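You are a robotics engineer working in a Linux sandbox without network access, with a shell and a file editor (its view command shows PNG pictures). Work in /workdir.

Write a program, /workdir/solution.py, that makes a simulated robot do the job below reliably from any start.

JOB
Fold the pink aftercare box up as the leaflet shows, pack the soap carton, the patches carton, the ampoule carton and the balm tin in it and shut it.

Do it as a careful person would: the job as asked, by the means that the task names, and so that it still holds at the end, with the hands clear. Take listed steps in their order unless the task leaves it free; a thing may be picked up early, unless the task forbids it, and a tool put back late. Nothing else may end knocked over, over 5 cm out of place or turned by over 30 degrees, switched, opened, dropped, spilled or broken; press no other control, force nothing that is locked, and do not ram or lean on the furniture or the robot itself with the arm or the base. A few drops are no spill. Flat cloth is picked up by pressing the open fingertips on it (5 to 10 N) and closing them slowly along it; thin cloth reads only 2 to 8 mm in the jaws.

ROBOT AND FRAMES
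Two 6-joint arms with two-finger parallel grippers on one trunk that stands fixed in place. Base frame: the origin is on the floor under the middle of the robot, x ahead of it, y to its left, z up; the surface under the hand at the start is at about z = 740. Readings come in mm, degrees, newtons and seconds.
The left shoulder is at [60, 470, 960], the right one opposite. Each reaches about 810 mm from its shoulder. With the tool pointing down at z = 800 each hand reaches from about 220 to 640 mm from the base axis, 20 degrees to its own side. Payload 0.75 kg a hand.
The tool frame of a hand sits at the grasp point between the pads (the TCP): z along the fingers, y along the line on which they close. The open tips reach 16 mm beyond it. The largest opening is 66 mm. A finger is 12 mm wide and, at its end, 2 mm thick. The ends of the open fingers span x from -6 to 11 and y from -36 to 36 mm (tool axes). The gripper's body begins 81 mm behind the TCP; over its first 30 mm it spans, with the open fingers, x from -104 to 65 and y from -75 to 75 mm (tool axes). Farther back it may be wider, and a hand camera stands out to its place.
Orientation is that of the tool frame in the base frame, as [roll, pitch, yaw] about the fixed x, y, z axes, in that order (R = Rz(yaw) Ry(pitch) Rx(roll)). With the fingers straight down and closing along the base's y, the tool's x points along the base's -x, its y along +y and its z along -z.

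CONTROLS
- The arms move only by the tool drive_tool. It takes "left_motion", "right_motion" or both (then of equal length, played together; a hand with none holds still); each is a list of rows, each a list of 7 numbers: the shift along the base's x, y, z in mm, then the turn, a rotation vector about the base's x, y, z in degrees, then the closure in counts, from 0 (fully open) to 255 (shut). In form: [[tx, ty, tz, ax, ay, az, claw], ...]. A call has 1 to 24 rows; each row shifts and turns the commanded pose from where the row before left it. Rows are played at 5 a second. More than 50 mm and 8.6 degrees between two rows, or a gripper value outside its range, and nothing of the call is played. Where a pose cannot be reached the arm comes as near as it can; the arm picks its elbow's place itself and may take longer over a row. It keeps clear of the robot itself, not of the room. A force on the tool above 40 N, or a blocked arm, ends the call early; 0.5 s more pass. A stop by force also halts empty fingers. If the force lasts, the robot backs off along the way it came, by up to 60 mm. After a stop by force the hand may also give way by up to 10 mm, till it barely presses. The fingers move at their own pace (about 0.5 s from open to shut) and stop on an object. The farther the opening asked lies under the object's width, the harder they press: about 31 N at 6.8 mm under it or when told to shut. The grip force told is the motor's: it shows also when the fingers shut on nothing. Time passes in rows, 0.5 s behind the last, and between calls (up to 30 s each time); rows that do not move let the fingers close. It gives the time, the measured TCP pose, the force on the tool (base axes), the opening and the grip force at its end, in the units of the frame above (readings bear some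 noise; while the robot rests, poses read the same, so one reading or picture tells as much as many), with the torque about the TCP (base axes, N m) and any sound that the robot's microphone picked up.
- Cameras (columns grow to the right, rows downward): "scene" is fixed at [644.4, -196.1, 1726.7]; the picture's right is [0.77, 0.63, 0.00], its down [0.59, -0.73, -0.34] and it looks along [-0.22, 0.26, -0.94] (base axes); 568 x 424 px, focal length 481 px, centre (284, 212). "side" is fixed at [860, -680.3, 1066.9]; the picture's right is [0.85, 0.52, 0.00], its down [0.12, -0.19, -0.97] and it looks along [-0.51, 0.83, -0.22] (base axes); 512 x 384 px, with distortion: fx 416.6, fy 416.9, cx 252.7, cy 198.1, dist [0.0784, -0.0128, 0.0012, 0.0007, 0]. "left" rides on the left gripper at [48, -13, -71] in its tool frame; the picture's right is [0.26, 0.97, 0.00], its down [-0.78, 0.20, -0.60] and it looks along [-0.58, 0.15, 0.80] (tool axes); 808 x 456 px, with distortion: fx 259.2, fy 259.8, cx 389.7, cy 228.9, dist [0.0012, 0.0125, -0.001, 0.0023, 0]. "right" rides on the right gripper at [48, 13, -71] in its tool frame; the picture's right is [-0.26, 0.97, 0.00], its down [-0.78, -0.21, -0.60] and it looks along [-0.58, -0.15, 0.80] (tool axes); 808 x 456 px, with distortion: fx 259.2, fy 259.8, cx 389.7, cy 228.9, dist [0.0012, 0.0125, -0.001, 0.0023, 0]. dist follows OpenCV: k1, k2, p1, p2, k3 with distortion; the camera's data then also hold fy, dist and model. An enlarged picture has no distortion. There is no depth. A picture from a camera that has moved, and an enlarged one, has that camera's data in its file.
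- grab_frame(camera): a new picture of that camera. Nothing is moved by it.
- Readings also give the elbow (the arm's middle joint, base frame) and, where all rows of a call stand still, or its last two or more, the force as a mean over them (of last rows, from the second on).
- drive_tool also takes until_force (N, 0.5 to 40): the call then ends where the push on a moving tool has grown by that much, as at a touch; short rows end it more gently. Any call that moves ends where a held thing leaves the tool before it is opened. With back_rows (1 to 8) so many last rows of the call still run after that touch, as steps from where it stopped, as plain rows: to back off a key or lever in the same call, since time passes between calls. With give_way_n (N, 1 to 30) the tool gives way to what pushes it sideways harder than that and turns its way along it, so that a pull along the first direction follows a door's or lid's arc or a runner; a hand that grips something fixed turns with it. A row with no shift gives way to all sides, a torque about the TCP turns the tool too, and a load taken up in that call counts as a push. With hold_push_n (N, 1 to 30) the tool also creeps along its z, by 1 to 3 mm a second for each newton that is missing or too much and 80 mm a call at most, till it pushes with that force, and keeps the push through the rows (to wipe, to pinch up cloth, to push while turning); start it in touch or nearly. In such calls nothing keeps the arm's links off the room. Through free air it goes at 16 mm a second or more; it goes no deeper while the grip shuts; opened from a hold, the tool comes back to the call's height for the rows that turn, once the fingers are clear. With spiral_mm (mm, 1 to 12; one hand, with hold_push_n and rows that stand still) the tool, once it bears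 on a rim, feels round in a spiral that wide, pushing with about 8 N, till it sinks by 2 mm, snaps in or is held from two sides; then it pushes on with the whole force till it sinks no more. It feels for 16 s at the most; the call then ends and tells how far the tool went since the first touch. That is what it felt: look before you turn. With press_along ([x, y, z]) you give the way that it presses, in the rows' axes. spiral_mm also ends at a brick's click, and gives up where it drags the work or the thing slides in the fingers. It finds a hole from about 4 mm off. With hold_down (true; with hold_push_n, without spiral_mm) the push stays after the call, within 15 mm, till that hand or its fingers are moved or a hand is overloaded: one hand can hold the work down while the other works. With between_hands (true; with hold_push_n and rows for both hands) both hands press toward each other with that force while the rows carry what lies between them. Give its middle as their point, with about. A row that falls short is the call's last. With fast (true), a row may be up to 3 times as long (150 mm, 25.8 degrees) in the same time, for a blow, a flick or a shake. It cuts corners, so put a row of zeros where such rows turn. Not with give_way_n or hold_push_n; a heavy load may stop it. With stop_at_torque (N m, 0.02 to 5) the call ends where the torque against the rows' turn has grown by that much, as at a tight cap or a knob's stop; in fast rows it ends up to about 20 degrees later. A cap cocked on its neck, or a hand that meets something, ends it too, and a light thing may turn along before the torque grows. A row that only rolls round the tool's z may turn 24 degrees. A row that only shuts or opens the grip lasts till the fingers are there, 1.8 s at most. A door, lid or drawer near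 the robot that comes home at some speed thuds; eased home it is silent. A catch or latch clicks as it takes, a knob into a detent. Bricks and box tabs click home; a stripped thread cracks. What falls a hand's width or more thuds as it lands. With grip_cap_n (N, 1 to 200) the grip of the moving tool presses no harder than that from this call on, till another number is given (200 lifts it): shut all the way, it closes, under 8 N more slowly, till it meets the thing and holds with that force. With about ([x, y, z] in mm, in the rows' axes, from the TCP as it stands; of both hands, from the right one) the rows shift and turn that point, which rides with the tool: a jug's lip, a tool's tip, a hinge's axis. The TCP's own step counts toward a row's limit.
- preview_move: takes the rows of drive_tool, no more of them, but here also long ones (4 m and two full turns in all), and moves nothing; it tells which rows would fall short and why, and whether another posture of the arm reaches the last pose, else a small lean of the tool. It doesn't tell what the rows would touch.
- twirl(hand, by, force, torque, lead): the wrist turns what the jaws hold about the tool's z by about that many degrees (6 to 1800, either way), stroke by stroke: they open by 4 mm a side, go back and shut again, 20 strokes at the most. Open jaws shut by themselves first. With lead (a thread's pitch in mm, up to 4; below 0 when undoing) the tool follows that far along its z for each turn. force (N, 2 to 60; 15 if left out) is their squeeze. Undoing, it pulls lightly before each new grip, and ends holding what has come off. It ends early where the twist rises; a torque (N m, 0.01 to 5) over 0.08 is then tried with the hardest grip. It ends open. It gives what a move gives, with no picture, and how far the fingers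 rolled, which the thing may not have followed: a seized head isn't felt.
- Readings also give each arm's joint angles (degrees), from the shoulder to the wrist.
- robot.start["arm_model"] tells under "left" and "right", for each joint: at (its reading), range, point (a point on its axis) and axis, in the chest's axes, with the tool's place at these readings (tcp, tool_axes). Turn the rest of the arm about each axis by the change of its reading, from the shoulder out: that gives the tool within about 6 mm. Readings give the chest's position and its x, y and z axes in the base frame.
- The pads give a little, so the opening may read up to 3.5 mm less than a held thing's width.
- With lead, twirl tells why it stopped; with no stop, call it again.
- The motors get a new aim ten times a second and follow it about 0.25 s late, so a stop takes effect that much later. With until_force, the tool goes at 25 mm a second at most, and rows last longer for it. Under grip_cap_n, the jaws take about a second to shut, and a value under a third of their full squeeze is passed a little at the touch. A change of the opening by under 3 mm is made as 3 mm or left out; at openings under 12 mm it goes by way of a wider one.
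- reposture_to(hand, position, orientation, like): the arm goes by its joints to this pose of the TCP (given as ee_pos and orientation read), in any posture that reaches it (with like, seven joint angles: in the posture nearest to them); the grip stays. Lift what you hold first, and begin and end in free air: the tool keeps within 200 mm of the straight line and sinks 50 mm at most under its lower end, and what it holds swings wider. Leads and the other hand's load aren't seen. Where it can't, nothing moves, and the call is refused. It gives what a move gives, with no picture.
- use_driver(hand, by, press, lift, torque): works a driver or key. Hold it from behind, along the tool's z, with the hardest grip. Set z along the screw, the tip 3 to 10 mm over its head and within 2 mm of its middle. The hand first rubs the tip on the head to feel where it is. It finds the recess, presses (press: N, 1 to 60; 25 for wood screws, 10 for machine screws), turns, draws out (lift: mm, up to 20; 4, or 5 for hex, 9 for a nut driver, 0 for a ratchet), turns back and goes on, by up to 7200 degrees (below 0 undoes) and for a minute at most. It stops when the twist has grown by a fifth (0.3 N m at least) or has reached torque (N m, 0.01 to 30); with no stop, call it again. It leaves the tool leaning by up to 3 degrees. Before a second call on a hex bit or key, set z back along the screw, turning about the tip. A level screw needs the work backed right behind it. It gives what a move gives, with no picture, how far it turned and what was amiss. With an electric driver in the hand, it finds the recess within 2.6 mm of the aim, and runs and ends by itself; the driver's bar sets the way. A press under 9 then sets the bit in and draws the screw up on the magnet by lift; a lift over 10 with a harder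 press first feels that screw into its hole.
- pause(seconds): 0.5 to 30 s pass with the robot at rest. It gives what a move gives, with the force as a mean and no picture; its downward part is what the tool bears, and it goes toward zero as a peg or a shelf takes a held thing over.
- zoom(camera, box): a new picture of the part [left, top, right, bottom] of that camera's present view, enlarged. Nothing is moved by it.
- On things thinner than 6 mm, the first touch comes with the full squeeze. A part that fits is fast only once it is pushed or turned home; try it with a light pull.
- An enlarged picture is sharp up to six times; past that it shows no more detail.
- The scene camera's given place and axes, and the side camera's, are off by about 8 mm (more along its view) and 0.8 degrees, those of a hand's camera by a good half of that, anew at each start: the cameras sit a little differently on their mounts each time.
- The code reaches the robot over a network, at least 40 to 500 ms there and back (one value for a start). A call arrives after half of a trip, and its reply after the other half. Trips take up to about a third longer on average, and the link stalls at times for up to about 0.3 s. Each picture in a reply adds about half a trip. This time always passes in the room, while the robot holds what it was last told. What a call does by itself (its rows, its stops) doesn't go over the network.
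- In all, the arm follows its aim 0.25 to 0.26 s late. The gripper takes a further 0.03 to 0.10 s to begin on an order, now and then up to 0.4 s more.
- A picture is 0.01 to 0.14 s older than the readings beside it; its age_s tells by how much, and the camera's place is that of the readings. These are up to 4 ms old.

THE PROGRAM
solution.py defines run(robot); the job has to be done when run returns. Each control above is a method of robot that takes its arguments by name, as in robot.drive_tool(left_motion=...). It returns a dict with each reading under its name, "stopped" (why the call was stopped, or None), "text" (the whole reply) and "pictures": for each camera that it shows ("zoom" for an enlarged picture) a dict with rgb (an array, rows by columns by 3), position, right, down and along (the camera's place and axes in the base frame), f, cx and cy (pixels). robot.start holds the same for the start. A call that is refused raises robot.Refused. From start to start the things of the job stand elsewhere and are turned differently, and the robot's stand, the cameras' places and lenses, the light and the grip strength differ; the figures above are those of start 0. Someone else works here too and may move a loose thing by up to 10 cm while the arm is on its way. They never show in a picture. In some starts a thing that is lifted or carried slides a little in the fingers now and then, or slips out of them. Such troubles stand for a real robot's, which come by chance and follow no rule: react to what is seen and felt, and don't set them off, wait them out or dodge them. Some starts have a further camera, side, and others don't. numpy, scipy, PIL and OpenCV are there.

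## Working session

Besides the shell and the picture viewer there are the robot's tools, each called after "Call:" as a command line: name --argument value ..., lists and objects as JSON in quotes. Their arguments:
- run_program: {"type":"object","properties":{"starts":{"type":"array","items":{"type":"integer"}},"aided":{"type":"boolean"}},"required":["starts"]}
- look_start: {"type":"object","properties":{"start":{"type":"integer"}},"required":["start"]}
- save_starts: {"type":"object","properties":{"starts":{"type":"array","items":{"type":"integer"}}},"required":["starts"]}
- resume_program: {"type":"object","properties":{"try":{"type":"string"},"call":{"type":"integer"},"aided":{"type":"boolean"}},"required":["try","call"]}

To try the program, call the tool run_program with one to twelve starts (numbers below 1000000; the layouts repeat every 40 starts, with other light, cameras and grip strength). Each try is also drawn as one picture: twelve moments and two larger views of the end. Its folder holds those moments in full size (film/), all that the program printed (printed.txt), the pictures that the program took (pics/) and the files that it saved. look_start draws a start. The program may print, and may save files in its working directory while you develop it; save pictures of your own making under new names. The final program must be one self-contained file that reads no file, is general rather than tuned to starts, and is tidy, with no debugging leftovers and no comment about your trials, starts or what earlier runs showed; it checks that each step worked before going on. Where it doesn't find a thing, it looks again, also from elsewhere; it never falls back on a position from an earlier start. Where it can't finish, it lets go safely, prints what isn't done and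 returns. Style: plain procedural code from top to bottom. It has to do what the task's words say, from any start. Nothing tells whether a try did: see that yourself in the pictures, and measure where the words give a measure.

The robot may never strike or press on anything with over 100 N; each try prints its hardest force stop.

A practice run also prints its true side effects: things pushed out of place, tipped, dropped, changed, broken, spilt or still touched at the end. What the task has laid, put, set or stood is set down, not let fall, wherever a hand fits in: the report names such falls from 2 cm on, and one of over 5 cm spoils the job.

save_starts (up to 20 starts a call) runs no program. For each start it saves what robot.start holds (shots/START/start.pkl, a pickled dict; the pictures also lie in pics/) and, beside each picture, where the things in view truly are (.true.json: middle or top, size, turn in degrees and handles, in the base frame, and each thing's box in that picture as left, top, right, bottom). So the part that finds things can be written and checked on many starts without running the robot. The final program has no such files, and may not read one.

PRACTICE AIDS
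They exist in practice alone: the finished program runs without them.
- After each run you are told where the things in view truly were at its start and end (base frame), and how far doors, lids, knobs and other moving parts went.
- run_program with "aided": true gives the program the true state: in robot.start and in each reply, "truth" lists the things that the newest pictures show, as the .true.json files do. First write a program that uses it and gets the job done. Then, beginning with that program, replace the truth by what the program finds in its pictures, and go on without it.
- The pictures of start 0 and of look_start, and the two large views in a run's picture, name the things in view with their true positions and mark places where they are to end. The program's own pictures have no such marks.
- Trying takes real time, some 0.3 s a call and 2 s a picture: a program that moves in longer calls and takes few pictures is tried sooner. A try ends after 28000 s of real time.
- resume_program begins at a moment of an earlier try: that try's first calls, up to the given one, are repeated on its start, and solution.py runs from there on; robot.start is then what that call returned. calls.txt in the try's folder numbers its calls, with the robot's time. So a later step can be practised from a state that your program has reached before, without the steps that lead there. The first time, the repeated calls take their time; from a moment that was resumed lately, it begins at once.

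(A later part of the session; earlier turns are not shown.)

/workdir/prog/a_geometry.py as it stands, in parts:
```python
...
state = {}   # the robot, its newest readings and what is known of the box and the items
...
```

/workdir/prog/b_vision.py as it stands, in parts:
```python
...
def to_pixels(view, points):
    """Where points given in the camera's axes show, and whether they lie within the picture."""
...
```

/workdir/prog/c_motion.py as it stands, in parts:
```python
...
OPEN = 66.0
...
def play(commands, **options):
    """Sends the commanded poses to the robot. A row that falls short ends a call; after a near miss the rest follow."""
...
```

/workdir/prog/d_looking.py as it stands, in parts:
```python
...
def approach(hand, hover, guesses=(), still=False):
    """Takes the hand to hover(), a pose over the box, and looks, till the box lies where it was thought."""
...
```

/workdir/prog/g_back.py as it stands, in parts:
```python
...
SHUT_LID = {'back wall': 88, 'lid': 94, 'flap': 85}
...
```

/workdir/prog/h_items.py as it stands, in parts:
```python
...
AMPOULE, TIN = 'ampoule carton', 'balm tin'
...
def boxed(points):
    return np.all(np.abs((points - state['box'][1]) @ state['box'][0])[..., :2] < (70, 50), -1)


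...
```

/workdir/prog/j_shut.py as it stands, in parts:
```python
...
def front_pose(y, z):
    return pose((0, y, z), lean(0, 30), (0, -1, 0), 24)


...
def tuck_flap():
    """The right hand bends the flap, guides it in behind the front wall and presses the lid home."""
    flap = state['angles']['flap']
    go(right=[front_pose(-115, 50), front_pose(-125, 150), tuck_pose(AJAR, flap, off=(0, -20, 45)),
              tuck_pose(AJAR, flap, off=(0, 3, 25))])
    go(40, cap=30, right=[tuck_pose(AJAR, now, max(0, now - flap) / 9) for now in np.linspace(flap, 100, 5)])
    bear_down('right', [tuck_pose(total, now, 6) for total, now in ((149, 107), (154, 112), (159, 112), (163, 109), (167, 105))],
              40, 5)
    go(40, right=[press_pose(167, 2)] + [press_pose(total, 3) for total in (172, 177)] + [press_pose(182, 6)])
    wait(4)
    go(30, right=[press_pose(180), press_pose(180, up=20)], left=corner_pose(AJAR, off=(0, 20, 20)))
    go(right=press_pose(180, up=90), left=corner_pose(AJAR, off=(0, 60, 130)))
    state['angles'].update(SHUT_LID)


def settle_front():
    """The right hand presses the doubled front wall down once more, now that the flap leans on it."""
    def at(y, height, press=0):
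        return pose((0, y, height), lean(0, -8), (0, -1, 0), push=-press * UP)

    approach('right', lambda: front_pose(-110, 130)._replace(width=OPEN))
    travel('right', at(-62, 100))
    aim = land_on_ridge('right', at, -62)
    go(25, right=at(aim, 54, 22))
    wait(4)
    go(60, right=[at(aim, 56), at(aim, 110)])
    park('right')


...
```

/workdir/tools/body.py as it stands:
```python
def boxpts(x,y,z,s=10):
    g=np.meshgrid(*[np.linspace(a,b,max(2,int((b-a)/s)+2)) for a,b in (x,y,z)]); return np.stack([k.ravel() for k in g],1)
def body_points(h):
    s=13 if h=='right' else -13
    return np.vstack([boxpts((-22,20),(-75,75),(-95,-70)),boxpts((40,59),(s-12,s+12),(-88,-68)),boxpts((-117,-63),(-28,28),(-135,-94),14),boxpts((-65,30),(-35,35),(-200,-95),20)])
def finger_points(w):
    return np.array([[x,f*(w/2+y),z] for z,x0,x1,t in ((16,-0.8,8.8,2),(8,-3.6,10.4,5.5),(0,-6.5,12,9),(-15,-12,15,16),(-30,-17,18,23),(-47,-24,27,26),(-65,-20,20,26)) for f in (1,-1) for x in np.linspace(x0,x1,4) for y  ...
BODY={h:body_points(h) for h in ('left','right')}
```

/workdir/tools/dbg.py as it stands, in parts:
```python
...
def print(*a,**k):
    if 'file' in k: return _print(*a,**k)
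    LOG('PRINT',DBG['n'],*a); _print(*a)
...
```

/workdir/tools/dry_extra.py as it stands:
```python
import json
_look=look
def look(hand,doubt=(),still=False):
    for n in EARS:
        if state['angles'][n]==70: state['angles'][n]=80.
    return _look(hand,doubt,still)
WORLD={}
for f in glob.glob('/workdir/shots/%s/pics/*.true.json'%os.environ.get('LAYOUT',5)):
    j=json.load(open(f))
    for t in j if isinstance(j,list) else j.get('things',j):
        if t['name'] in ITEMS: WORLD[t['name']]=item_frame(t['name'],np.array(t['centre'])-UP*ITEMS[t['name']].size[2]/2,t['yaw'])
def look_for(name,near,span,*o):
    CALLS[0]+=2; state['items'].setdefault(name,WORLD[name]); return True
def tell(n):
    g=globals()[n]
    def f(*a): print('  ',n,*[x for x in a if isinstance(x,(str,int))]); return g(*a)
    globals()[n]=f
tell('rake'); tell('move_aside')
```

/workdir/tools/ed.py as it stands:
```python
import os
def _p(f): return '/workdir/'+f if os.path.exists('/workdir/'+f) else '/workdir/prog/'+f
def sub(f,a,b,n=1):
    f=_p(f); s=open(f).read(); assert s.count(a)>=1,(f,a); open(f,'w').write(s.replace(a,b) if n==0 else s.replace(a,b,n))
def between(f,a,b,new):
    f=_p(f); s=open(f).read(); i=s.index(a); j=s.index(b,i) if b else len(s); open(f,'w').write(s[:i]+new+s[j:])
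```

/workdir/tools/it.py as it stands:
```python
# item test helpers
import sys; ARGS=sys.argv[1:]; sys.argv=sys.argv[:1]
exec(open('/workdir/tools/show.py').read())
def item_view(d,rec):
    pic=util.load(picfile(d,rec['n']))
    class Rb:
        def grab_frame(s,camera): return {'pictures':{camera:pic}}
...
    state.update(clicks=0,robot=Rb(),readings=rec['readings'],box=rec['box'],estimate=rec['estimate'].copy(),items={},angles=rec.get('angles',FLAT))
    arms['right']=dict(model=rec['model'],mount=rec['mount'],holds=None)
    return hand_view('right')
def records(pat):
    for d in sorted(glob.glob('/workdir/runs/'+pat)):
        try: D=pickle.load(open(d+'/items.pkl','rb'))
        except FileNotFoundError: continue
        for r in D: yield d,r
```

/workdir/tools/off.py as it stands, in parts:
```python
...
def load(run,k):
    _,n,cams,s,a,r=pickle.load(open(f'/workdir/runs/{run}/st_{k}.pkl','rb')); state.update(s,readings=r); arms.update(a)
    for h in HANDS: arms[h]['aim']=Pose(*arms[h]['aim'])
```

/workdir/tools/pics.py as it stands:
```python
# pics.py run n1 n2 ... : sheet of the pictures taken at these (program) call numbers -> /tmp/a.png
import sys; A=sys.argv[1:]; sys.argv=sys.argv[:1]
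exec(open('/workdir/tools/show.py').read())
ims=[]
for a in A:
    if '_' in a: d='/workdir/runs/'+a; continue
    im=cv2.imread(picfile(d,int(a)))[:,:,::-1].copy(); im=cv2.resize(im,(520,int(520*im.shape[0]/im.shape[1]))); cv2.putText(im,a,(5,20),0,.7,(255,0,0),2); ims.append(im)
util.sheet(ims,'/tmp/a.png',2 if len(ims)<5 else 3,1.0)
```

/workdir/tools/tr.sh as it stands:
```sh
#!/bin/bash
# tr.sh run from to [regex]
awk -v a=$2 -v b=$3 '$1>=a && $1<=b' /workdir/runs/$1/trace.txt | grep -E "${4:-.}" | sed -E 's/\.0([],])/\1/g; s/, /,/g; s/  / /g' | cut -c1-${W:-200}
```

```bash
cd /workdir && cat runs/080*/log.txt | cut -c1-150; tools/tr.sh 080_start19 0 9999 "settle|land" | cut -c1-100; cat prog/i_pack.py
```

```text
STEP 15 shut the lid call 826 t 1602
 look 833 hold_front r   71/0.99/1.2 [315,25,-47] err [-2,4,0] nudge 0.1 
 look 844 shut_lid r   267/0.90/0.5 [347,55,-42] err [-1,5,1] nudge 0.2 iw=96(101) fl=61(53)
 look 848 shut_lid l   163/0.98/1.0 [348,55,-42] err [-0,5,1] nudge 0.5 bw=40(39) lid=2(4) fl=55(53)
   swing_lid_over 856 ->  
   ~ tuck_flap 867 wt78 iw101 bw89 fl86 fw90 lid94 rfe90 lbe91 rbe91 rw88 [343,44,-42,0]
   tuck_flap 869 ->  
 look 873 shut_lid l   96/0.94/2.2 [349,50,-41] err [6,6,1] nudge 0.1 iw=96(101) bw=82(88) lid=96(95) rw=83(88) fl=85(nan)
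 look 877 settle_front r   158/0.97/0.6 [343,53,-42] err [0,9,0] nudge 0.9 iw=96(101) rw=83(88)
   land_on_ridge 880 right -62 -> -61 
   ~ settle_front 883 wt94 iw87 fl83 fw90 lid95 rfe90 lw88 ls90 rw88 rs90 [343,44,-42,0]
 look 888 shut_lid l   100/0.94/2.0 [350,47,-40] err [7,3,2] nudge 0.1 wt=82(94) bw=82(88) lid=96(95) rw=83(88) fl=85(83)
END call 889 t 1720
   ~ end 890 lbe90 lw88 ls90 bw88 lid95 rfe90 rbe90 wt94 fl83 iw87 [343,44,-42,0]
879 land_on_ridge r [-1.3,-61.3,68.8] off [-1.3,-0.3,0.8] F [-0,2,2] w 0.0/0 g 19.5
880 land_on_ridge r [-1.1,-62.6,53.9] off [-1,-1.6,-0.1] F [0,-1,8] w 0.0/0 g 20.0
881 settle_front r [-0.8,-61.4,52.6] off [-0.8,-0.4,-1.4] F [-1,0,24] w 0.0/0 g 19.4
882 settle_front l [-165.9,158.4,243.3] off [-2.1,0.2,-0.7] F [0,-0,2] w 64.2/66 g 0.1 r [-0.8,-61.5
884 settle_front r [-1.3,-61.3,109.4] off [-1.2,-0.3,-0.6] F [-0,-1,-4] w 0.0/0 g 19.8


# ---------------------------------------------------------------- packing

PACKING_PLACE = (318, 30, -46)
SEARCH_SPOTS = [(520, -85), (420, 0), (600, -170), (600, 20), (400, -140), (300, 90)]
# forward lean, sideways lean and roll for looks at an item
ITEM_VIEWS = [(22, 0, 0), (32, 0, 0), (6, 0, 0), (-10, 0, 0), (15, 25, 0), (15, -25, 0)]


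def item_views(point, distance):
    """Takes the right hand to each of its views of this point that it can reach: slanting ones, or into the box from above."""
    targets = [facing_pose('right', point, distance, *view) for view in ITEM_VIEWS]
    if boxed(point):
        x = (point - state['box'][1]) @ state['box'][0][:, 0]
        targets = [pose((x + ahead, y, 100), lean(0, 6), (-1, 0, 0), OPEN) for ahead, y in ((25, 0), (45, -15))]
    for target in targets:
        if within_reach('right', target):
            travel('right', target)
            yield


def see_item(name):
    """Looks at an item from near, where it was last seen."""
    return name in state['items'] and any(
        look_for(name, state['items'][name][1], 110) for _ in islice(item_views(state['items'][name][1], 190), 2))


def find_item(name):
    """Looks for an item where it was last seen, and then all round."""
    rise('right', 90)
    if see_item(name):
        return
    for x, y in SEARCH_SPOTS:
        spot = np.array([x, y, TABLE])
        if any(look_for(name, spot, 170) for _ in islice(item_views(spot, 300), 1)) and see_item(name):
            return
    raise Trouble(f'the {name} is not to be seen')


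def grip_pose(name, frame, up=0, gap=0, press=0):
    """The fingers stand on either side of an item that lies at this frame, with a gap of so much in all."""
    size, tilt = ITEMS[name].size, ITEMS[name].tilt
    across = (0, -1, 0) if name == TIN else (-1, 0, 0)
    return pose((0, 0, 8 + up), lean(0, tilt), across, min(OPEN, size[1] + gap), push=-press * UP, frame=frame)


def pick_up(name):
    """Takes an item by its long sides. Returns whether it is in the hand."""
    travel('right', grip_pose(name, state['items'][name], 50, OPEN))
    if not still_there(name):
        return False
    frame = state['items'][name]
    go(70, right=[grip_pose(name, frame, 20, 16), grip_pose(name, frame, 0, 16)])
    # a finger that has come down on something leaves the hand too high
    if off_aim('right')[2] < 4.5:
        go(60, cap=10, right=[grip_pose(name, frame)._replace(squeeze=SHUT)] * 5)
        if abs(reading('right', 'gripper_width') - ITEMS[name].size[1]) < 5:
            arms['right']['holds'] = name
            return True
    go(60, right=[grip_pose(name, frame, 0, 16)] * 3 + [grip_pose(name, frame, 80, 16)])
    return False


def set_down(frame):
    """Lowers the held item till it rests at this frame, and lets it go."""
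    name = arms['right']['holds']
    go(60, right=grip_pose(name, frame, 8))
    go(20, right=grip_pose(name, frame, press=2))
    arms['right']['holds'] = None
    state['items'][name] = frame
    go(40, right=[grip_pose(name, frame, gap=4)] * 4)
    go(60, right=grip_pose(name, frame, 75, 4))
    resync('right')


def rake_plan(name):
    """The way in which an item has to be pulled, square to one of its sides, and how far, to come within reach."""
    R, t = state['items'][name]
    way = min((sign * R[:, axis] for sign in (1, -1) for axis in (0, 1)), key=lambda way: way @ outward_at(t))
    for pull in range(0, 200, 5):
        if within_reach('right', grip_pose(name, (R, t + pull * way))):
            break
    return way, pull + 10 * (pull > 0)


def in_the_way(name, point, way, pull):
    """Whether something at this point would hinder pulling the item so, or gripping it afterward."""
    offset = point - state['items'][name][1]
    return abs(offset @ np.cross(UP, way)) < 68 and 0 < offset @ way < pull + 62


def move_aside(other, name, way, pull):
    """Moves the other item out of the way, to where one was taken from before."""
    free = [frame for frame in state['vacated'] if not in_the_way(name, frame[1], way, pull)
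            and all(np.linalg.norm(frame[1] - t) > 70 for _, t in state['items'].values())]
    if not free or rake_plan(other)[1] > 0:
        return False
    find_item(other)
    if pick_up(other):
        R, t = free[-1]
        goal = item_frame(other, t, yaw_of(R))
        go(60, right=[grip_pose(other, state['items'][other], 12), grip_pose(other, goal, 12)])
        set_down(goal)
    return True


def rake(name, way, pull):
    """The slanting fingers bear on the item's far upper edge, and pull it nearer."""
    (R, t), size = state['items'][name], ITEMS[name].size
    depth = 35 if name == TIN else np.abs(way @ R) @ size
    start = t + size[2] * UP - way * (depth / 2 + 11)
    reach = start - SHOULDER['right']

    def at(pulled, up=0, press=0):
        tilt = np.degrees(np.arcsin(np.clip((np.linalg.norm(reach[:2]) - pulled / 2 - 578) / 221, 0.3, 0.8)))
        tip = start + pulled * way + UP * (up - 11 / np.tan(np.radians(tilt + 18)))
        return pose(tip, sind(tilt) * outward_at(start) - cosd(tilt) * UP, way, 24, push=-press * UP, frame=BASE)

    travel('right', at(depth, 50)._replace(width=OPEN))
    if not still_there(name):
        return
    go(right=[at(0, 45), at(0, 14)])
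    go(20, right=[at(0), at(0, press=3)])
    go(50, right=[at(pulled, press=3) for pulled in np.linspace(0, pull, 6)[1:]])
    go(40, right=[at(pull), at(pull - 6, 15)])
    go(right=at(pull - 6, 70))
    state['items'][name] = R, t + pull * way


def place_in_box(name):
    return state['box'][0], in_base(state['box'], (*ITEMS[name].place, CARD))


def packed(name, flat=True):
    """Whether the item was last seen in the box, clear of where the wings and the flap go, and flat on its floor."""
    R, t = state['items'][name]
    middle = (t - state['box'][1]) @ state['box'][0]
    half = np.full(2, 23) if name == TIN else np.abs(state['box'][0].T @ R)[:2, :2] @ ITEMS[name].size[:2] / 2
    return middle[2] < (7 if flat else 25) and np.all(np.abs(middle[:2] - (0, 3)) + half < (78, 57))


def put_in_box(name):
    """Carries the held item over the wall, looks past it at the box, and sets it down in its place."""
    origin, over = state['items'][name], (-20, -45, CARD) if name == TIN else (-40, 0, CARD)
    go(80, right=grip_pose(name, origin, 72 + TABLE - origin[1][2]))
    approach('right', lambda: grip_pose(name, (state['box'][0], in_base(state['box'], over)), 80))
    go(right=grip_pose(name, place_in_box(name), 66))
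    set_down(place_in_box(name))
    if not boxed(origin[1]):
        state['vacated'].append(origin)


def bring_nearer(name):
    """Pulls an item toward the robot, unless another has to be moved out of its way first."""
    way, pull = rake_plan(name)
    hindering = [other for other, (_, t) in state['items'].items() if other != name and in_the_way(name, t, way, pull)]
    if not any(move_aside(other, name, way, pull) for other in hindering):
        rake(name, way, pull)


def pack(name):
    """Puts one item in the box, and pulls it nearer first if it lies beyond the reach of an upright hand."""
    seen_inside = 0
    for _ in range(12):
        shift_box(*PACKING_PLACE, 25)
        find_item(name)
        seen_inside += boxed(state['items'][name][1])
        if packed(name, flat=seen_inside < 3):
            return
        try:
            if rake_plan(name)[1] > 0:
                bring_nearer(name)
            elif pick_up(name):
                put_in_box(name)
                if still_there(name) and packed(name):
                    return
        except Slip as slip:
            print(f'Trying again: {slip}')
    raise Trouble(f'the {name} does not get into the box')


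def find_items():
    park('left')
    for name in ITEMS:
        find_item(name)
```

```bash
cd /workdir && python - <<'E'
exec(open('tools/ed.py').read())
f='prog/j_shut.py'
sub(f,"    approach('right', lambda: front_pose(-110, 130)._replace(width=OPEN))\n    travel","    state['angles'].update(SHUT_LID)\n    approach('right', lambda: front_pose(-110, 130)._replace(width=OPEN))\n    travel")
sub(f,"at(aim, 54, 22)","at(aim, 54, 20)")
E
awk '/^STEP/{p=($2>=10)} p' runs/074_start20/log.txt | cut -c1-125 | head -44; awk '/^STEP/{p=($2>=10)} p' runs/074_start28/log.txt | cut -c1-125 | head -22
```

```text
STEP 10 find the items call 609 t 1391
 item 614 find_item soap  24/35/17 in box [169,62,8] err [4,-2,-0,2] 
 item 617 see_item soap  27/35/16 in box [171,62,8] err [6,-3,-0,-0] 
 item 620 find_item patc  18/42/14 in box [284,163,4] err [9,-0,-4,-2] 
 item 623 see_item patc  20/42/15 in box [284,160,8] err [6,-2,0,0] 
 item 626 find_item ampo  12/21/12 in box [185,181,-0] err [12,4,-8,2] 
 item 629 see_item ampo  22/26/22 in box [185,172,8] err [6,-2,0,0] 
 item 633 find_item balm  24/39/8 in box [270,51,6] err [6,-1,-2,0] 
 item 636 see_item balm  25/39/9 in box [270,50,8] err [6,-3,-0,0] 
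STEP 11 pack the soap carton call 636 t 1441
 item 639 see_item soap  26/35/16 in box [171,62,8] err [6,-3,-0,-0] 
 item 642 pick_up soap  14/33/11 in box [196,89,7] err [-7,1,-1,-89] 
   pick_up 642 soap carton -> False 
 item 646 see_item soap  28/35/17 in box [208,97,8] err [6,-2,-0,-0] 
 item 649 rake soap  28/35/16 in box [208,97,8] err [6,-2,0,0] 
   rake 654 soap carton 25 ->  
 item 658 see_item soap  26/35/16 in box [206,72,8] err [6,-3,-0,0] 
 item 661 pick_up soap  20/26/6 in box [205,73,9] err [6,-1,1,-1] 
   pick_up 663 soap carton -> True 
 look 667 put_in_box r   61/0.86/1.1 [320,26,-46] err [8,-2,0] nudge 0.1 wt=78(86)
 item 674 pack soap  23/26/0 in box [-37,27,2] err [6,-2,-1,-0] 
STEP 12 pack the patches carton call 674 t 1514
 item 678 see_item patc  18/26/11 in box [280,160,8] err [6,-2,-0,0] 
   move_aside 678 balm tin patches carton 95 -> False 
 item 681 rake patc  21/26/13 in box [283,160,8] err [8,-4,0,-4] 
   rake 686 patches carton 95 ->  
 item 690 see_item patc  8/22/3 in box [288,83,8] err [34,-6,-0,89] 
   move_aside 690 balm tin patches carton 165 -> False 
 item 693 rake patc  14/42/10 in box [267,65,7] err [6,-3,-1,-1] 
   rake 693 patches carton 165 ->  
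 item 697 see_item patc FAILED 8/16/2 in box [283,24,6] err [-11,-43,-2,-90] 
 item 700 see_item patc  16/42/11 in box [268,77,8] err [16,4,-0,1] 
   move_aside 700 balm tin patches carton 15 -> False 
 item 703 rake patc  12/26/6 in box [266,65,8] err [6,-3,-0,-0] 
   rake 703 patches carton 15 ->  
 item 707 see_item patc  9/22/4 in box [288,82,8] err [33,-7,-0,88] 
   move_aside 707 balm tin patches carton 130 -> False 
 item 710 rake patc  14/42/10 in box [266,66,7] err [6,-3,-1,0] 
   rake 710 patches carton 130 ->  
 item 714 see_item patc FAILED 4/14/2 in box [258,24,6] err [-30,-26,-2,74] 
 item 717 see_item patc  16/42/11 in box [268,77,8] err [16,4,0,1] 
   move_aside 717 balm tin patches carton 15 -> False 
 item 720 rake patc  13/26/6 in box [267,66,8] err [7,-3,-0,1] 
   rake 720 patches carton 15 ->  
STEP 10 find the items call 714 t 1406
 item 719 find_item soap  29/35/16 in box [197,28,7] err [1,-4,-1,-0] 
 item 722 see_item soap  29/35/16 in box [195,27,7] err [0,-4,-1,-0] 
 item 725 find_item patc  16/26/7 in box [307,127,8] err [1,-4,-0,1] 
 item 728 see_item patc  18/26/9 in box [308,124,6] err [-1,-6,-2,-0] 
 item 731 find_item ampo  16/26/16 in box [208,137,7] err [1,-5,-0,-0] 
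 item 734 see_item ampo  14/26/14 in box [208,137,6] err [1,-5,-2,-1] 
 item 737 find_item balm FAILED -1/28/1 in box [370,82,7] err [99,-12,-1,0] 
 item 740 find_item balm  25/39/9 in box [296,20,6] err [3,-3,-2,0] 
 item 743 see_item balm FAILED -0/21/-0 in box [396,68,7] err [107,-41,-1,0] 
 item 746 see_item balm FAILED 4/22/2 in box [291,-73,5] err [-68,-63,-3,0] 
 item 749 find_item balm FAILED -2/20/0 in box [324,-61,7] err [-36,-79,-1,0] 
 item 752 find_item balm FAILED -3/29/0 in box [385,228,7] err [215,78,-1,0] 
 item 755 find_item balm FAILED 3/23/3 in box [51,-135,5] err [-279,67,-3,0] 
 item 758 find_item balm FAILED 5/18/2 in box [105,89,8] err [-80,184,-0,0] 
PRINT 758 Could not find the items: the balm tin is not to be seen
 look 765 find_box l   212/0.91/0.6 [322,24,-46] err [4,-7,0] nudge 0.3 wt=80(87) bw=33(34) lid=16(16) fl=48(48)
 item 770 see_item soap  29/35/16 in box [188,28,6] err [0,-3,-2,-0] 
 item 773 see_item patc  18/26/10 in box [302,124,5] err [-0,-6,-3,-0] 
 item 776 see_item ampo  15/26/15 in box [202,137,6] err [1,-5,-1,-2] 
 item 779 see_item balm FAILED 2/19/1 in box [286,-69,7] err [-63,-62,-1,0] 
 item 782 see_item balm FAILED 4/22/2 in box [277,-75,8] err [-73,-59,-0,0] 
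```

```bash
cd /workdir && cat prog/h_items.py
```

```text
# ---------------------------------------------------------------- seeing the items

# size; hue of the sides (logs of green over red and of blue over green); how far across the top
# has that hue too; place in the box; lean of the hand that holds it
Item = namedtuple('Item', 'size hue band place tilt')
AMPOULE, TIN = 'ampoule carton', 'balm tin'
ITEMS = {'soap carton': Item((62, 42, 20), (0.07, -0.4), 0, (-37, 29), 7),
         'patches carton': Item((66, 46, 18), (0.3, -0.02), 14, (37, 27), 7),
         AMPOULE: Item((70, 30, 19), (-0.1, -0.17), 31, (37, -22), 0),
         TIN: Item((46, 46, 18), (-0.33, -0.78), 0, (-34, -24), 10)}
BOARD = 8.0   # the thickness of the board on which the items are laid out


def outward_at(point):
    return unit((point - SHOULDER['right']) * (1, 1, 0))


def item_frame(name, t, yaw):
    """The frame under an item's middle, its y pointing away from the right shoulder as well as its shape allows."""
    R, outward = turned(UP, yaw), outward_at(t)
    if name == TIN:
        return np.array([np.cross(outward, UP), outward, UP]).T, t
    return (R if R[:, 1] @ outward > 0 else R @ turned(UP, 180)), t


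def boxed(points):
    return np.all(np.abs((points - state['box'][1]) @ state['box'][0])[..., :2] < (70, 50), -1)


def item_edges(name):
    """Points along the borders of an item's faces, from its middle; its rounded edges make it look a little smaller.

    For each: its place, the way into the face, the face's normal, whether the face is dark, and whether the next one is.
    """
    size, band = np.array(ITEMS[name].size) / 2 - (0.45, 0.45, 0.2), ITEMS[name].band
    up, edges = size * UP, []
    if name == TIN:
        for out in (np.array([cosd(a), sind(a), 0]) for a in range(0, 360, 15)):
            edges += [(21.8 * out - up, UP, out, True, False), (19.8 * out + up, -out, UP, False, True),
                      (22.5 * out + up, -out, UP, True, True)]
    else:
        for out in (np.array([cosd(a), sind(a), 0]) for a in range(0, 360, 90)):
            along = np.cross(UP, out)
            middle, half = out * size, np.abs(along) @ size
            for point in np.linspace(middle - (half - 4) * along, middle + (half - 4) * along, int(half / 4)):
                dark = point[1] + size[1] < band
                edges += [(point - up, UP, out, True, False), (point + up, -UP, out, True, dark),
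                          (point + up, -out, UP, dark, True)]
            edges += [(middle + end * half * along + level * up, -end * along, out, True, True)
                      for end in (1, -1) for level in (-0.4, 0.4)]
    return [np.array(column) for column in zip(*edges)]


ITEM_EDGES = {name: item_edges(name) for name in ITEMS}


def item_maps(view, name):
    """Maps of the picture: the channel in which the item's sides are darkest, blue, and how like them each pixel is."""
    red, green, blue = np.moveaxis(cv2.GaussianBlur(view['rgb'].astype(np.float32), (0, 0), 0.7) + 1, 2, 0)
    hue = cv2.GaussianBlur(np.log(np.dstack([green / red, blue / green])), (0, 0), 0.8)
    shade = blue if name == TIN else red
    bright = cv2.blur(cv2.dilate(cv2.blur(green, (5, 5)), np.ones((41, 41), np.uint8)), (31, 31))
    like = np.clip(2 - np.linalg.norm((hue - ITEMS[name].hue) * (1, 0.6), axis=2) / 0.1, 0, 1)
    dark = np.clip(((0.57 if name == AMPOULE else 0.75) - shade / bright) / 0.15, 0, 1)
    return shade / bright, blue / bright, like * dark * view['clear']


def item_match(view, maps, name, poses, step, thin=1):
    """How well the item's edges show at each pose (middle, roll, pitch, yaw), this many mm to either side of them.

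    Returns the sum of the matches, the most it could be, and the part of it that has the item's colour.
    """
    shade, blue, like = maps
    point, inward, normal, dark, next_dark = (column[::thin] for column in ITEM_EDGES[name])
    turns = view['R'].T @ Rotation.from_euler('xyz', poses[:, 3:], degrees=True).as_matrix()
    point, inward, normal = ((vectors @ turns.transpose(0, 2, 1)).reshape(-1, 3) for vectors in (point, inward, normal))
    point += np.repeat((poses[:, :3] - view['t']) @ view['R'], len(dark), 0)
    dark, next_dark, distance = np.tile(dark, len(poses)), np.tile(next_dark, len(poses)), np.linalg.norm(point, axis=1)
    weight = np.clip((-(point * normal).sum(1) / distance - 0.1) / 0.15, 0, 1) * np.where(dark, 1, 0.7)
    weight *= 1 - (dark & next_dark) * np.clip((point * inward).sum(1) / distance / 0.05, 0, 1)
    use, match, coloured = weight > 0, np.zeros(len(weight)), np.zeros(len(weight))
    pixels, inside, across = edge_normals(view, point[use], np.cross(inward[use], normal[use]), inward[use])
    across *= (view['f'] / distance[use])[:, None]
    within, beyond = pixels + step * across, pixels - step * across
    weight[use] *= inside & (sample(view['clear'], within) > 0.99) & (sample(view['clear'], beyond) > 0.99)
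    darker = np.tanh((sample(shade, beyond) - sample(shade, within)) / 0.25)
    paler = np.tanh((sample(blue, within) - sample(blue, beyond)) / 0.12)
    likeness = np.maximum(*(sample(like, pixels + depth * across) for depth in (1.7, 4))) if step > 1 else 1
    match[use] = np.where(dark[use], darker * (0.3 + 0.7 * likeness) - 0.3 * (1 - likeness), paler)
    # within the box, whatever is not pink is an item
    on_pink = np.clip((sample(view['pink'], beyond) - sample(view['pink'], within) - 0.08) / 0.2, 0, 1)
    match[use] += on_pink * (1 - match[use]) * np.repeat(boxed(poses[:, :3]), len(use) // len(poses))[use]
    coloured[use] = dark[use] * darker * likeness
    return [(weight * part).reshape(len(poses), -1).sum(1) for part in (match, 1, coloured)]


def fit_item(view, name, near, span):
    """The pose, this far round a point, at which the item shows best, and how well it matches there."""
    def scores(poses, step, thin=1):
        match, most, _ = item_match(view, maps, name, poses, step, thin)
        bottom = poses[:, 2] - ITEMS[name].size[2] / 2
        unlikely = (0.3 * np.maximum(min(near[2], TABLE + BOARD) - 2 - bottom, 0)
                    + np.where(boxed(poses[:, :3]), 0.1, 0.6) * np.maximum(bottom - TABLE - BOARD, 0))
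        return match - 0.15 * most - 0.15 * np.hypot(poses[:, 3], poses[:, 4]) - unlikely

    maps, level = item_maps(view, name), TABLE + BOARD / 2 + ITEMS[name].size[2] / 2
    offsets = np.arange(-span, span + 1, 3)
    places = np.array([(near[0] + x, near[1] + y, level + 1) for x in offsets for y in offsets])
    pixels, inside = to_pixels(view, (places - view['t']) @ view['R'])
    colour = sample(cv2.GaussianBlur(maps[2], (0, 0), view['f'] * 22 / np.linalg.norm(near - view['t'])), pixels)
    for other, (_, t) in state['items'].items():
        if other != name and span > 6:
            colour -= np.linalg.norm((places - t)[:, :2], axis=1) < 22
    places = places[np.argsort(-colour * inside)[:900]]
    yaws = [0] if name == TIN else range(0, 360 if 0 < ITEMS[name].band < 30 else 180, 9)
    poses = np.array([(*place, 0, 0, yaw) for yaw in yaws for place in places])
    score = np.concatenate([scores(part, 2.2, 2) for part in np.array_split(poses, len(yaws))])
    # the best poses are varied at random, less and less, and the best of those kept
    random = np.random.default_rng(0)
    for spread, step in zip(np.geomspace(2, 0.3, 9), (2, 2, 1.6, 1.6, 1.3, 1.3, 0.9, 0.9, 0.9)):
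        poses = np.repeat(poses[np.argsort(-score)[:12]], 40, 0)
        change = spread * random.normal(size=poses.shape) * (0.8, 0.8, 2, 1.5, 1.5, 1.5) * (random.random(poses.shape) < 0.6)
        sight = poses[:, :3] - view['t']
        change[:, :2] += change[:, 2:3] * sight[:, :2] / sight[:, 2:]
        poses = poses + change
        score = scores(poses, step)
    best = poses[np.argsort(-score)[:12]].mean(0, keepdims=True)
    return best[0], *np.ravel(item_match(view, maps, name, best, 1.5))


def look_for(name, near, span, others=ITEMS):
    """Looks with the right hand's camera whether an item, rather than one of the others, lies this far round a point."""
    wait(0.5)
    view = hand_view('right')
    fit, match, most, coloured = fit_item(view, name, near, span)
    if match < max(8, 0.3 * most):
        return False
    rivals = [fit_item(view, other, fit[:3], 6) for other in others if other != name]
    if any(rival[1] + rival[3] > match + coloured for rival in rivals):
        return False
    state['items'][name] = item_frame(name, fit[:3] - UP * ITEMS[name].size[2] / 2, fit[5])
    return True


def still_there(name):
    """Looks from where the hand is whether an item lies where it was last seen, and refines its place."""
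    before = state['items'][name]
    if look_for(name, before[1], 42, ()) and np.linalg.norm((state['items'][name][1] - before[1])[:2]) < 8:
        return True
    state['items'][name] = before
    return False
```

```bash
cd /workdir && cat tools/showi.py; python tools/pics.py 074_start20 690 697 700 074_start28 740 743 746
```

```text
# showi.py run n.. : replays item looks -> /tmp/a.png ; with 'all' only prints
exec(open('/workdir/tools/it.py').read())
def redo(d,r):
    v=item_view(d,r); name=r['name']; T=r['truth']
    state['items']=r.get('items') or {o:(np.eye(3),np.array(T[o.split()[0]]['centre'],float)) for o in ITEMS if o.split()[0] in T}
    p,m,most,col=fit_item(v,name,r['near'],r['span']); t=T.get(name.split()[0])
    line=f"{d[-11:]} {r['n']} {r['tag']} {m:.0f}/{most:.0f}/{col:.0f} err {t and np.round([*(p[:3]-t['centre']),(p[5]-t['yaw']+90)%180-90 if name!=TIN else 0]).tolist()}"
    im=v['rgb'].copy(); R=Rotation.from_euler('xyz',p[3:],degrees=True).as_matrix()
    px=to_pixels(v,(ITEM_EDGES[name][0]@R.T+p[:3]-v['t'])@v['R'])[0]
    for u in px: cv2.circle(im,tuple(np.round(u).astype(int).tolist()),1,(255,0,0),-1)
    return line,im
if __name__=='__main__':
    ims=[]
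    for a in ARGS:
        if '_' in a: d='/workdir/runs/'+a; L={r['n']:r for r in pickle.load(open(d+'/items.pkl','rb'))}; continue
        for n in (L if a=='all' else [int(a)]):
            line,im=redo(d,L[n]); print(line); ims+=[im]*(a!='all')
    if ims: util.sheet(ims,'/tmp/a.png',2 if len(ims)<5 else 3,1.0 if len(ims)<5 else 0.66)
```

View /tmp/a.png

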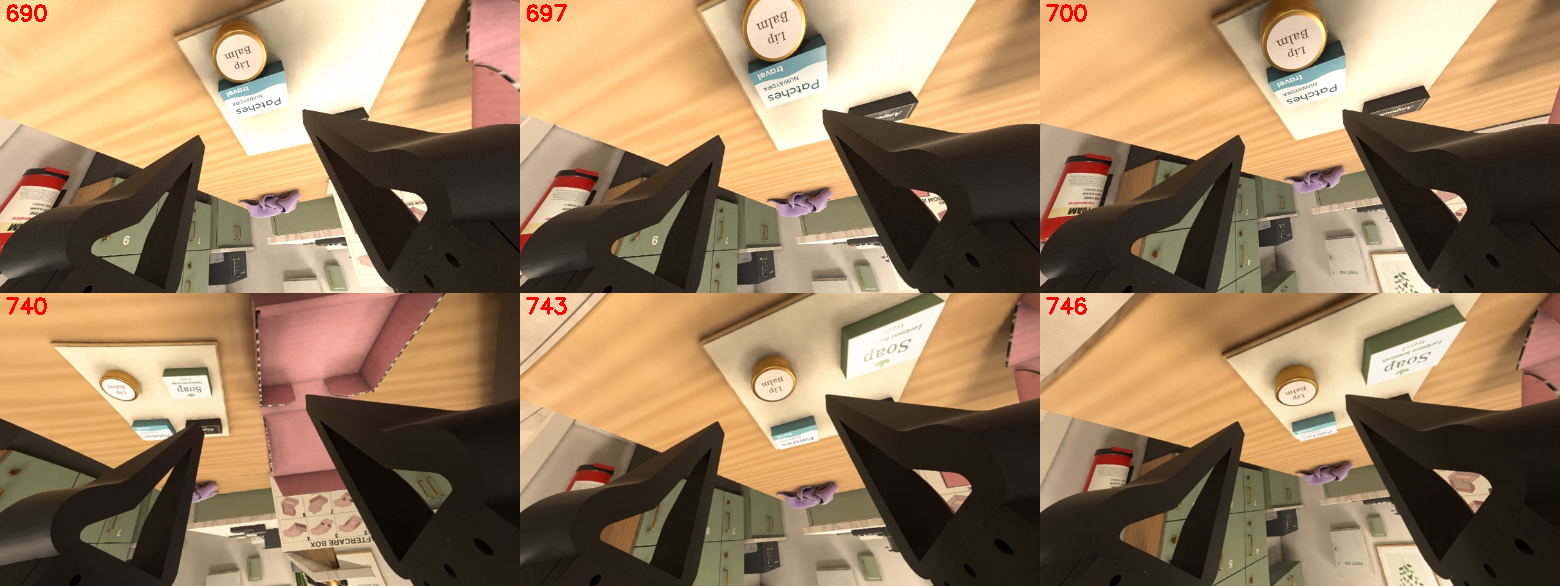

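```bash
cd /workdir && cat tools/it.py; sed -n '/^def make_view/,/^def to_pixels/p' prog/b_vision.py; cat > /tmp/t.py <<'E'
exec(open('/workdir/tools/it.py').read())
for s in (20,23,26,27,28,29,30,31,32):
    d='/workdir/runs/074_start%d'%s; out={n:[] for n in ITEMS}; wb=[]
    for r in pickle.load(open(d+'/items.pkl','rb'))[:40]:
        if not r['tag'].startswith('see'): continue
        v=item_view(d,r); name=r['name']; t=r['truth'].get(name.split()[0])
        if not t or boxed(np.array(t['centre'],float)): continue
        red,green,blue=np.moveaxis(cv2.GaussianBlur(v['rgb'].astype(np.float32),(0,0),0.7)+1,2,0)
        bright=cv2.blur(cv2.dilate(cv2.blur(green,(5,5)),np.ones((41,41),np.uint8)),(31,31))
        c=to_pixels(v,(np.array([t['centre']],float)-v['t'])@v['R'])[0][0]; yy,xx=np.mgrid[:456,:808]
        m=(np.hypot(xx-c[0],yy-c[1])<48)&(v['clear']>.9)&((blue if name==TIN else red)/bright<(.38 if name in(TIN,AMPOULE) else .5))
        m=cv2.erode(m.astype(np.uint8),np.ones((3,3),np.uint8))>0
        if m.sum()>20: out[name].append((np.median(np.log(green/red)[m]),np.median(np.log(blue/green)[m])))
    print(s,' | '.join(n[:4]+' '+' '.join(f'{a:.2f},{b:.2f}' for a,b in o[:3 if n==TIN else 2]) for n,o in out.items()))
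E
python /tmp/t.py
```

```text
# item test helpers
import sys; ARGS=sys.argv[1:]; sys.argv=sys.argv[:1]
exec(open('/workdir/tools/show.py').read())
def item_view(d,rec):
    pic=util.load(picfile(d,rec['n']))
    class Rb:
        def grab_frame(s,camera): return {'pictures':{camera:pic}}
        def pause(s,seconds): return {**rec['readings'],'text':'','stopped':None}
    state.update(clicks=0,robot=Rb(),readings=rec['readings'],box=rec['box'],estimate=rec['estimate'].copy(),items={},angles=rec.get('angles',FLAT))
    arms['right']=dict(model=rec['model'],mount=rec['mount'],holds=None)
    return hand_view('right')
def records(pat):
    for d in sorted(glob.glob('/workdir/runs/'+pat)):
        try: D=pickle.load(open(d+'/items.pkl','rb'))
        except FileNotFoundError: continue
        for r in D: yield d,r
def make_view(picture, R, t):
    """A picture with its camera's axes and place, and the maps that the fits work on."""
    view = dict(rgb=picture['rgb'], R=R, t=t, f=picture['f'], fy=picture.get('fy', picture['f']),
                cx=picture['cx'], cy=picture['cy'], dist=np.array(picture.get('dist', [0.0] * 5), float))
    smooth = cv2.GaussianBlur(picture['rgb'].astype(np.float32), (0, 0), 0.8)
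    red, green, blue = np.moveaxis(smooth, 2, 0)
    view['light'] = light = smooth.max(2)
    # red clips first in a bright picture; on card and wood alike it lies a third above green
    red = np.maximum(red, green * (1 + np.clip(np.minimum(red - 246, (256 - green) / 3) / 20, 0, 0.33)) * (red > 246))
    # about 0.7 for the card, lit or shaded, and about 0 for wood and greys
    colour = red - smooth.min(2)
    view['pink'] = np.clip((red + blue - 2 * green) / (colour + 15), 0, 0.8) * (blue < red)
    view['card'] = np.clip((view['pink'] - 0.35) / 0.15, -1, 1)
    view['open'] = np.ones_like(light)
    # the robot's own dark parts hide what is behind them
    dark = (light < 0.48 * np.percentile(light, 85)) & (cv2.blur(colour, (5, 5)) < 0.3 * light + 4)
    hide(view, cv2.morphologyEx(dark.astype(np.uint8), cv2.MORPH_OPEN, np.ones((9, 9), np.uint8)))
    # what is burnt out to white may be anything
    hide(view, cv2.morphologyEx((smooth.min(2) > 243).astype(np.uint8), cv2.MORPH_OPEN, np.ones((5, 5), np.uint8)))
    return view


def hide(view, mask):
    """Takes these pixels, and a margin round them, out of the fits."""
    view['open'] *= 1 - cv2.dilate(mask, np.ones((7, 7), np.uint8))
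    view['card'] *= view['open']


def find_steps(image, valid, pixels, normals, reach):
    """Along each normal, the offset and the size of the best drop in the image within the reach."""
    s = np.arange(-reach - 1.5, reach + 1.6, 0.5)
    line = pixels[:, None] + normals[:, None] * s[:, None]
    value, usable = sample(image, line), sample(valid, line) > 0.99
    drop = np.maximum(value[:, :-6] - value[:, 6:], 0) * (usable[:, :-6] & usable[:, 6:])
    s = s[3:-3]
    best = np.argmax(drop * (1 - 0.5 * (s / reach) ** 2), 1)
    weight = drop ** 2 * np.exp(-0.5 * ((s - s[best][:, None]) / 1.5) ** 2) + 1e-12
    return (weight * s).sum(1) / weight.sum(1), drop[np.arange(len(best)), best]


def edge_normals(view, points, along, outward):
    """Pixels of edge points (camera axes), whether they show, and the edges' normals in the picture."""
    pixels, inside = to_pixels(view, points)
    tangent = to_pixels(view, points + 0.5 * along)[0] - pixels
    normals = tangent[:, ::-1] * (1, -1) / (np.linalg.norm(tangent, axis=1)[:, None] + 1e-9)
    side = ((to_pixels(view, points + 0.5 * outward)[0] - pixels) * normals).sum(1)
    return pixels, inside, normals * np.sign(side)[:, None]


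def normal_gradient(view, points, normals):
    """How far an edge shifts in the picture, across itself, per mm that its point moves."""
    pixels = to_pixels(view, points)[0]
    return np.stack([((to_pixels(view, points + 0.1 * step)[0] - pixels) * normals).sum(1) * 10
                     for step in np.eye(3)], 1)


def robust_step(J, offset, weight, reach, stiffness, moved):
    """The step that best explains the edges' offsets, heeding outliers little, with a pull back to the start.

    Returns it with its information matrix and what is left of each offset.
    """
    step = np.zeros(len(moved))
    for k in range(5):
        heed = weight / (1 + ((offset - J @ step) / max(0.8, reach / (1 + k))) ** 2)
        information = J.T @ (J * heed[:, None]) + np.diag(stiffness)
        step = np.linalg.solve(information, J.T @ (heed * offset) - stiffness * moved)
    return step, information, offset - J @ step


# ---------------------------------------------------------------- seeing the box

def camera_in(box, view):
    return box[0].T @ view['R'], (view['t'] - box[1]) @ box[0]


def box_edges(view, box, frames):
    """The edge points at which pink should give way to something else in this view."""
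    R, eye = camera_in(box, view)
    face = frames[0][EDGE_PANEL, :, 2]
    outward = np.einsum('nij,nj->ni', frames[0][EDGE_PANEL], EDGE_NORMAL)
    points = placed(frames, EDGE_PANEL, EDGE_PLACE)
    sight = eye - points
    sight /= np.linalg.norm(sight, axis=1)[:, None]
    facing = (sight * face).sum(1)
    points = points + face * np.sign(facing)[:, None] * CARD / 2
    pixels, inside, normals = edge_normals(view, (points - eye) @ R, np.cross(face, outward) @ R, outward @ R)
    keep = inside & (np.abs(facing) > 0.12) & (sample(view['open'], pixels) > 0.99)
    # once the inner wall hangs down, it covers the front ears
    if frames[0][NAMES.index('inner wall'), 2, 1] > 0.9:
        keep &= np.array(['front ear' not in name for name in NAMES])[EDGE_PANEL]
    if not keep.any():
        return points[keep], pixels[keep], normals[keep], EDGE_PANEL[keep]
    points, pixels, normals, panel = points[keep], pixels[keep], normals[keep], EDGE_PANEL[keep]
    cut_shows = (EDGE_CUT & ((sight * outward).sum(1) > 0.4))[keep]
    within = first_hit(frames, eye, to_rays(view, pixels - 2 * normals) @ R.T)
    beyond = first_hit(frames, eye, to_rays(view, pixels + 5 * normals) @ R.T)
    keep = (within == panel) & ((beyond < 0) | cut_shows)
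    return points[keep], pixels[keep], normals[keep], panel[keep]


def search_box(view, box, angles, shift, turn, unsure=()):
    """The box frame, within this shift and turn on the table, that best matches the pink.

    Panels that move with the unsure creases are left out.
    """
    frames = panel_frames(angles)
    sure = ~MOVES_WITH[:, [NAMES.index(name) for name in unsure]].any(1)
    faces = placed(frames, FACE_PANEL, FACE_PLACE)[sure[FACE_PANEL]]
    rim = placed(frames, EDGE_PANEL, EDGE_PLACE + 6 * EDGE_NORMAL)[sure[EDGE_PANEL]][::2]
    centre = faces.mean(0) * (1, 1, 0)
    for step, thin in ((12, 3), (5, 1), (2, 1)):
        R, eye = camera_in(box, view)
        clear = rim[first_hit(frames, eye, rim - eye) < 0]
        points = np.vstack([faces, clear])[::thin]
        sign = np.r_[np.ones(len(faces)), -np.ones(len(clear))][::thin]
        card = cv2.GaussianBlur(view['card'], (0, 0), step / 3)
        offsets = np.arange(-(shift // step), shift // step + 1) * step
        shifts = np.array([(x, y, 0) for x in offsets for y in offsets], float)
        best = (-np.inf, None, None)
        for yaw in np.arange(-(turn // (step / 2.5)), turn // (step / 2.5) + 1) * step / 2.5:
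            moved = (points - centre) @ turned(UP, yaw).T + centre
            pixels, inside = to_pixels(view, ((moved - eye) @ R)[None] + (shifts @ R)[:, None])
            pixels = (pixels * inside[..., None] + 0.5).astype(int)
            match = card[pixels[..., 1], pixels[..., 0]] * inside * sign
            score = np.where(match < 0, 3 * match, match).sum(1)
            score -= 0.3 * np.minimum(np.linalg.norm(shifts, axis=1) + 2.5 * abs(yaw), 30) / thin
            if score.max() > best[0]:
                best = (score.max(), yaw, shifts[score.argmax()])
        spin = turned(UP, best[1])
        box = (box[0] @ spin, box[1] + box[0] @ (best[2] + centre - spin @ centre))
        shift, turn = step + 3, step / 2.5 + 1.3
    return box


def pink_covered(view, box, frames):
    """How many points of a coarse grid in the picture the card would cover that are pink, less those that are not."""
    if 'grid' not in view:
        height, width = view['card'].shape
        v, u = np.mgrid[4:height:7, 4:width:7].reshape(2, -1)
        known = view['open'][v, u] > 0
        view['grid'] = to_rays(view, np.c_[u, v][known]), view['card'][v, u][known]
    rays, card = view['grid']
    R, eye = camera_in(box, view)
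    return card[first_hit(frames, eye, rays @ R.T) >= 0].sum()


def fit_box(view, box, angles, doubt, sway):
    """Fits the box frame and the creases to the card's edges.

    doubt gives the spread of each crease that may be fitted, sway that of the frame's height and tilt.
    Returns the frame, the angles, their spreads and the number and share of the edge points found.
    """
    names = list(doubt)
    index = [NAMES.index(name) for name in names]
    angles, (R, t) = dict(angles), box
    stiffness = 1 / np.array([8, 8, sway[0], sway[1], sway[1], 3] + [doubt[name] for name in names]) ** 2
    moved = np.zeros(len(stiffness))
    for reach in (20, 14, 9, 6, 4, 3, 3) if sway[0] > 5 else (10, 7, 4, 3, 3):
        frames = panel_frames(angles)
        points, pixels, normals, panel = box_edges(view, (R, t), frames)
        if len(points) < 10:
            return dict(box=(R, t), angles=angles, spread=dict(doubt), found=0, share=0.0, sure=np.inf, score=-np.inf)
        offset, drop = find_steps(view['pink'], view['open'], pixels, normals, reach)
        R_camera, eye = camera_in((R, t), view)
        gradient = normal_gradient(view, (points - eye) @ R_camera, normals) @ R_camera.T
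        columns = [gradient, np.radians(np.cross(points, gradient))]
        for name, j in zip(names, index):
            lever = points - frames[0][j] @ [*PANELS[name][1], 0] - frames[1][j]
            swing = np.cross(frames[0][j] @ CREASE_AXIS[name], lever)
            columns.append((np.radians((swing * gradient).sum(1)) * MOVES_WITH[panel, j])[:, None])
        step, information, miss = robust_step(np.hstack(columns), offset, 0.25 * (drop > 0.15), reach, stiffness, moved)
        moved += step
        R, t = R @ rotation(np.radians(step[3:6])), t + R @ step[:3]
        for name, change in zip(names, step[6:]):
            angles[name] += change
    covariance = np.linalg.inv(information)
    spread = np.sqrt(np.diag(covariance))
    found = (drop > 0.15) & (np.abs(miss) < 2)
    score = (np.where(found, 1 - 0.25 * miss ** 2, -1).sum() + pink_covered(view, (R, t), panel_frames(angles))
             - 0.5 * stiffness @ moved ** 2)
    return dict(box=(R, t), angles=angles, spread=dict(zip(names, spread[6:])), found=int(found.sum()),
                share=found.mean(), sure=max(spread[0], spread[1]), covariance=covariance[:6, :6], score=score)
20 soap 0.00,-0.44 -0.00,-0.43 | patc 0.20,-0.08 0.20,-0.08 | ampo -0.18,-0.20 | balm -0.38,-0.81
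23 soap -0.02,-0.50 -0.02,-0.51 | patc 0.21,-0.14 0.21,-0.10 | ampo -0.19,-0.26 -0.20,-0.24 | balm -0.39,-0.85 -0.39,-0.85
26 soap 0.09,-0.31 0.09,-0.32 | patc 0.28,0.02 0.29,0.03 | ampo -0.06,-0.06 -0.07,-0.07 | balm -0.32,-0.69 -0.32,-0.70 -0.29,-0.71
27 soap 0.07,-0.46 0.07,-0.44 | patc 0.33,0.00 0.32,0.00 | ampo -0.11,-0.19 -0.13,-0.19 | balm -0.34,-0.82 -0.35,-0.82 -0.35,-0.82
28 soap -0.01,-0.50 -0.01,-0.50 | patc 0.20,-0.13 0.20,-0.13 | ampo -0.21,-0.29 -0.22,-0.29 | balm -0.40,-0.85 -0.41,-0.93 -0.40,-0.87
29 soap 0.01,-0.44 0.01,-0.44 | patc 0.21,-0.07 0.21,-0.07 | ampo -0.18,-0.19 -0.18,-0.19 | balm -0.38,-0.79 -0.39,-0.80 -0.39,-0.80
30 soap 0.05,-0.40 0.05,-0.40 | patc 0.25,-0.03 0.25,-0.03 | ampo -0.14,-0.14 -0.15,-0.15 | balm -0.35,-0.79 -0.35,-0.78
31 soap 0.07,-0.33 0.07,-0.33 | patc 0.26,-0.02 0.28,-0.00 | ampo -0.08,-0.12 -0.09,-0.11 | balm -0.31,-0.69 -0.32,-0.71 -0.31,-0.70
32 soap 0.07,-0.38 0.06,-0.39 | patc 0.30,-0.00 0.30,-0.01 | ampo -0.11,-0.12 -0.13,-0.12 | balm -0.34,-0.78 -0.34,-0.77 -0.35,-0.76
```

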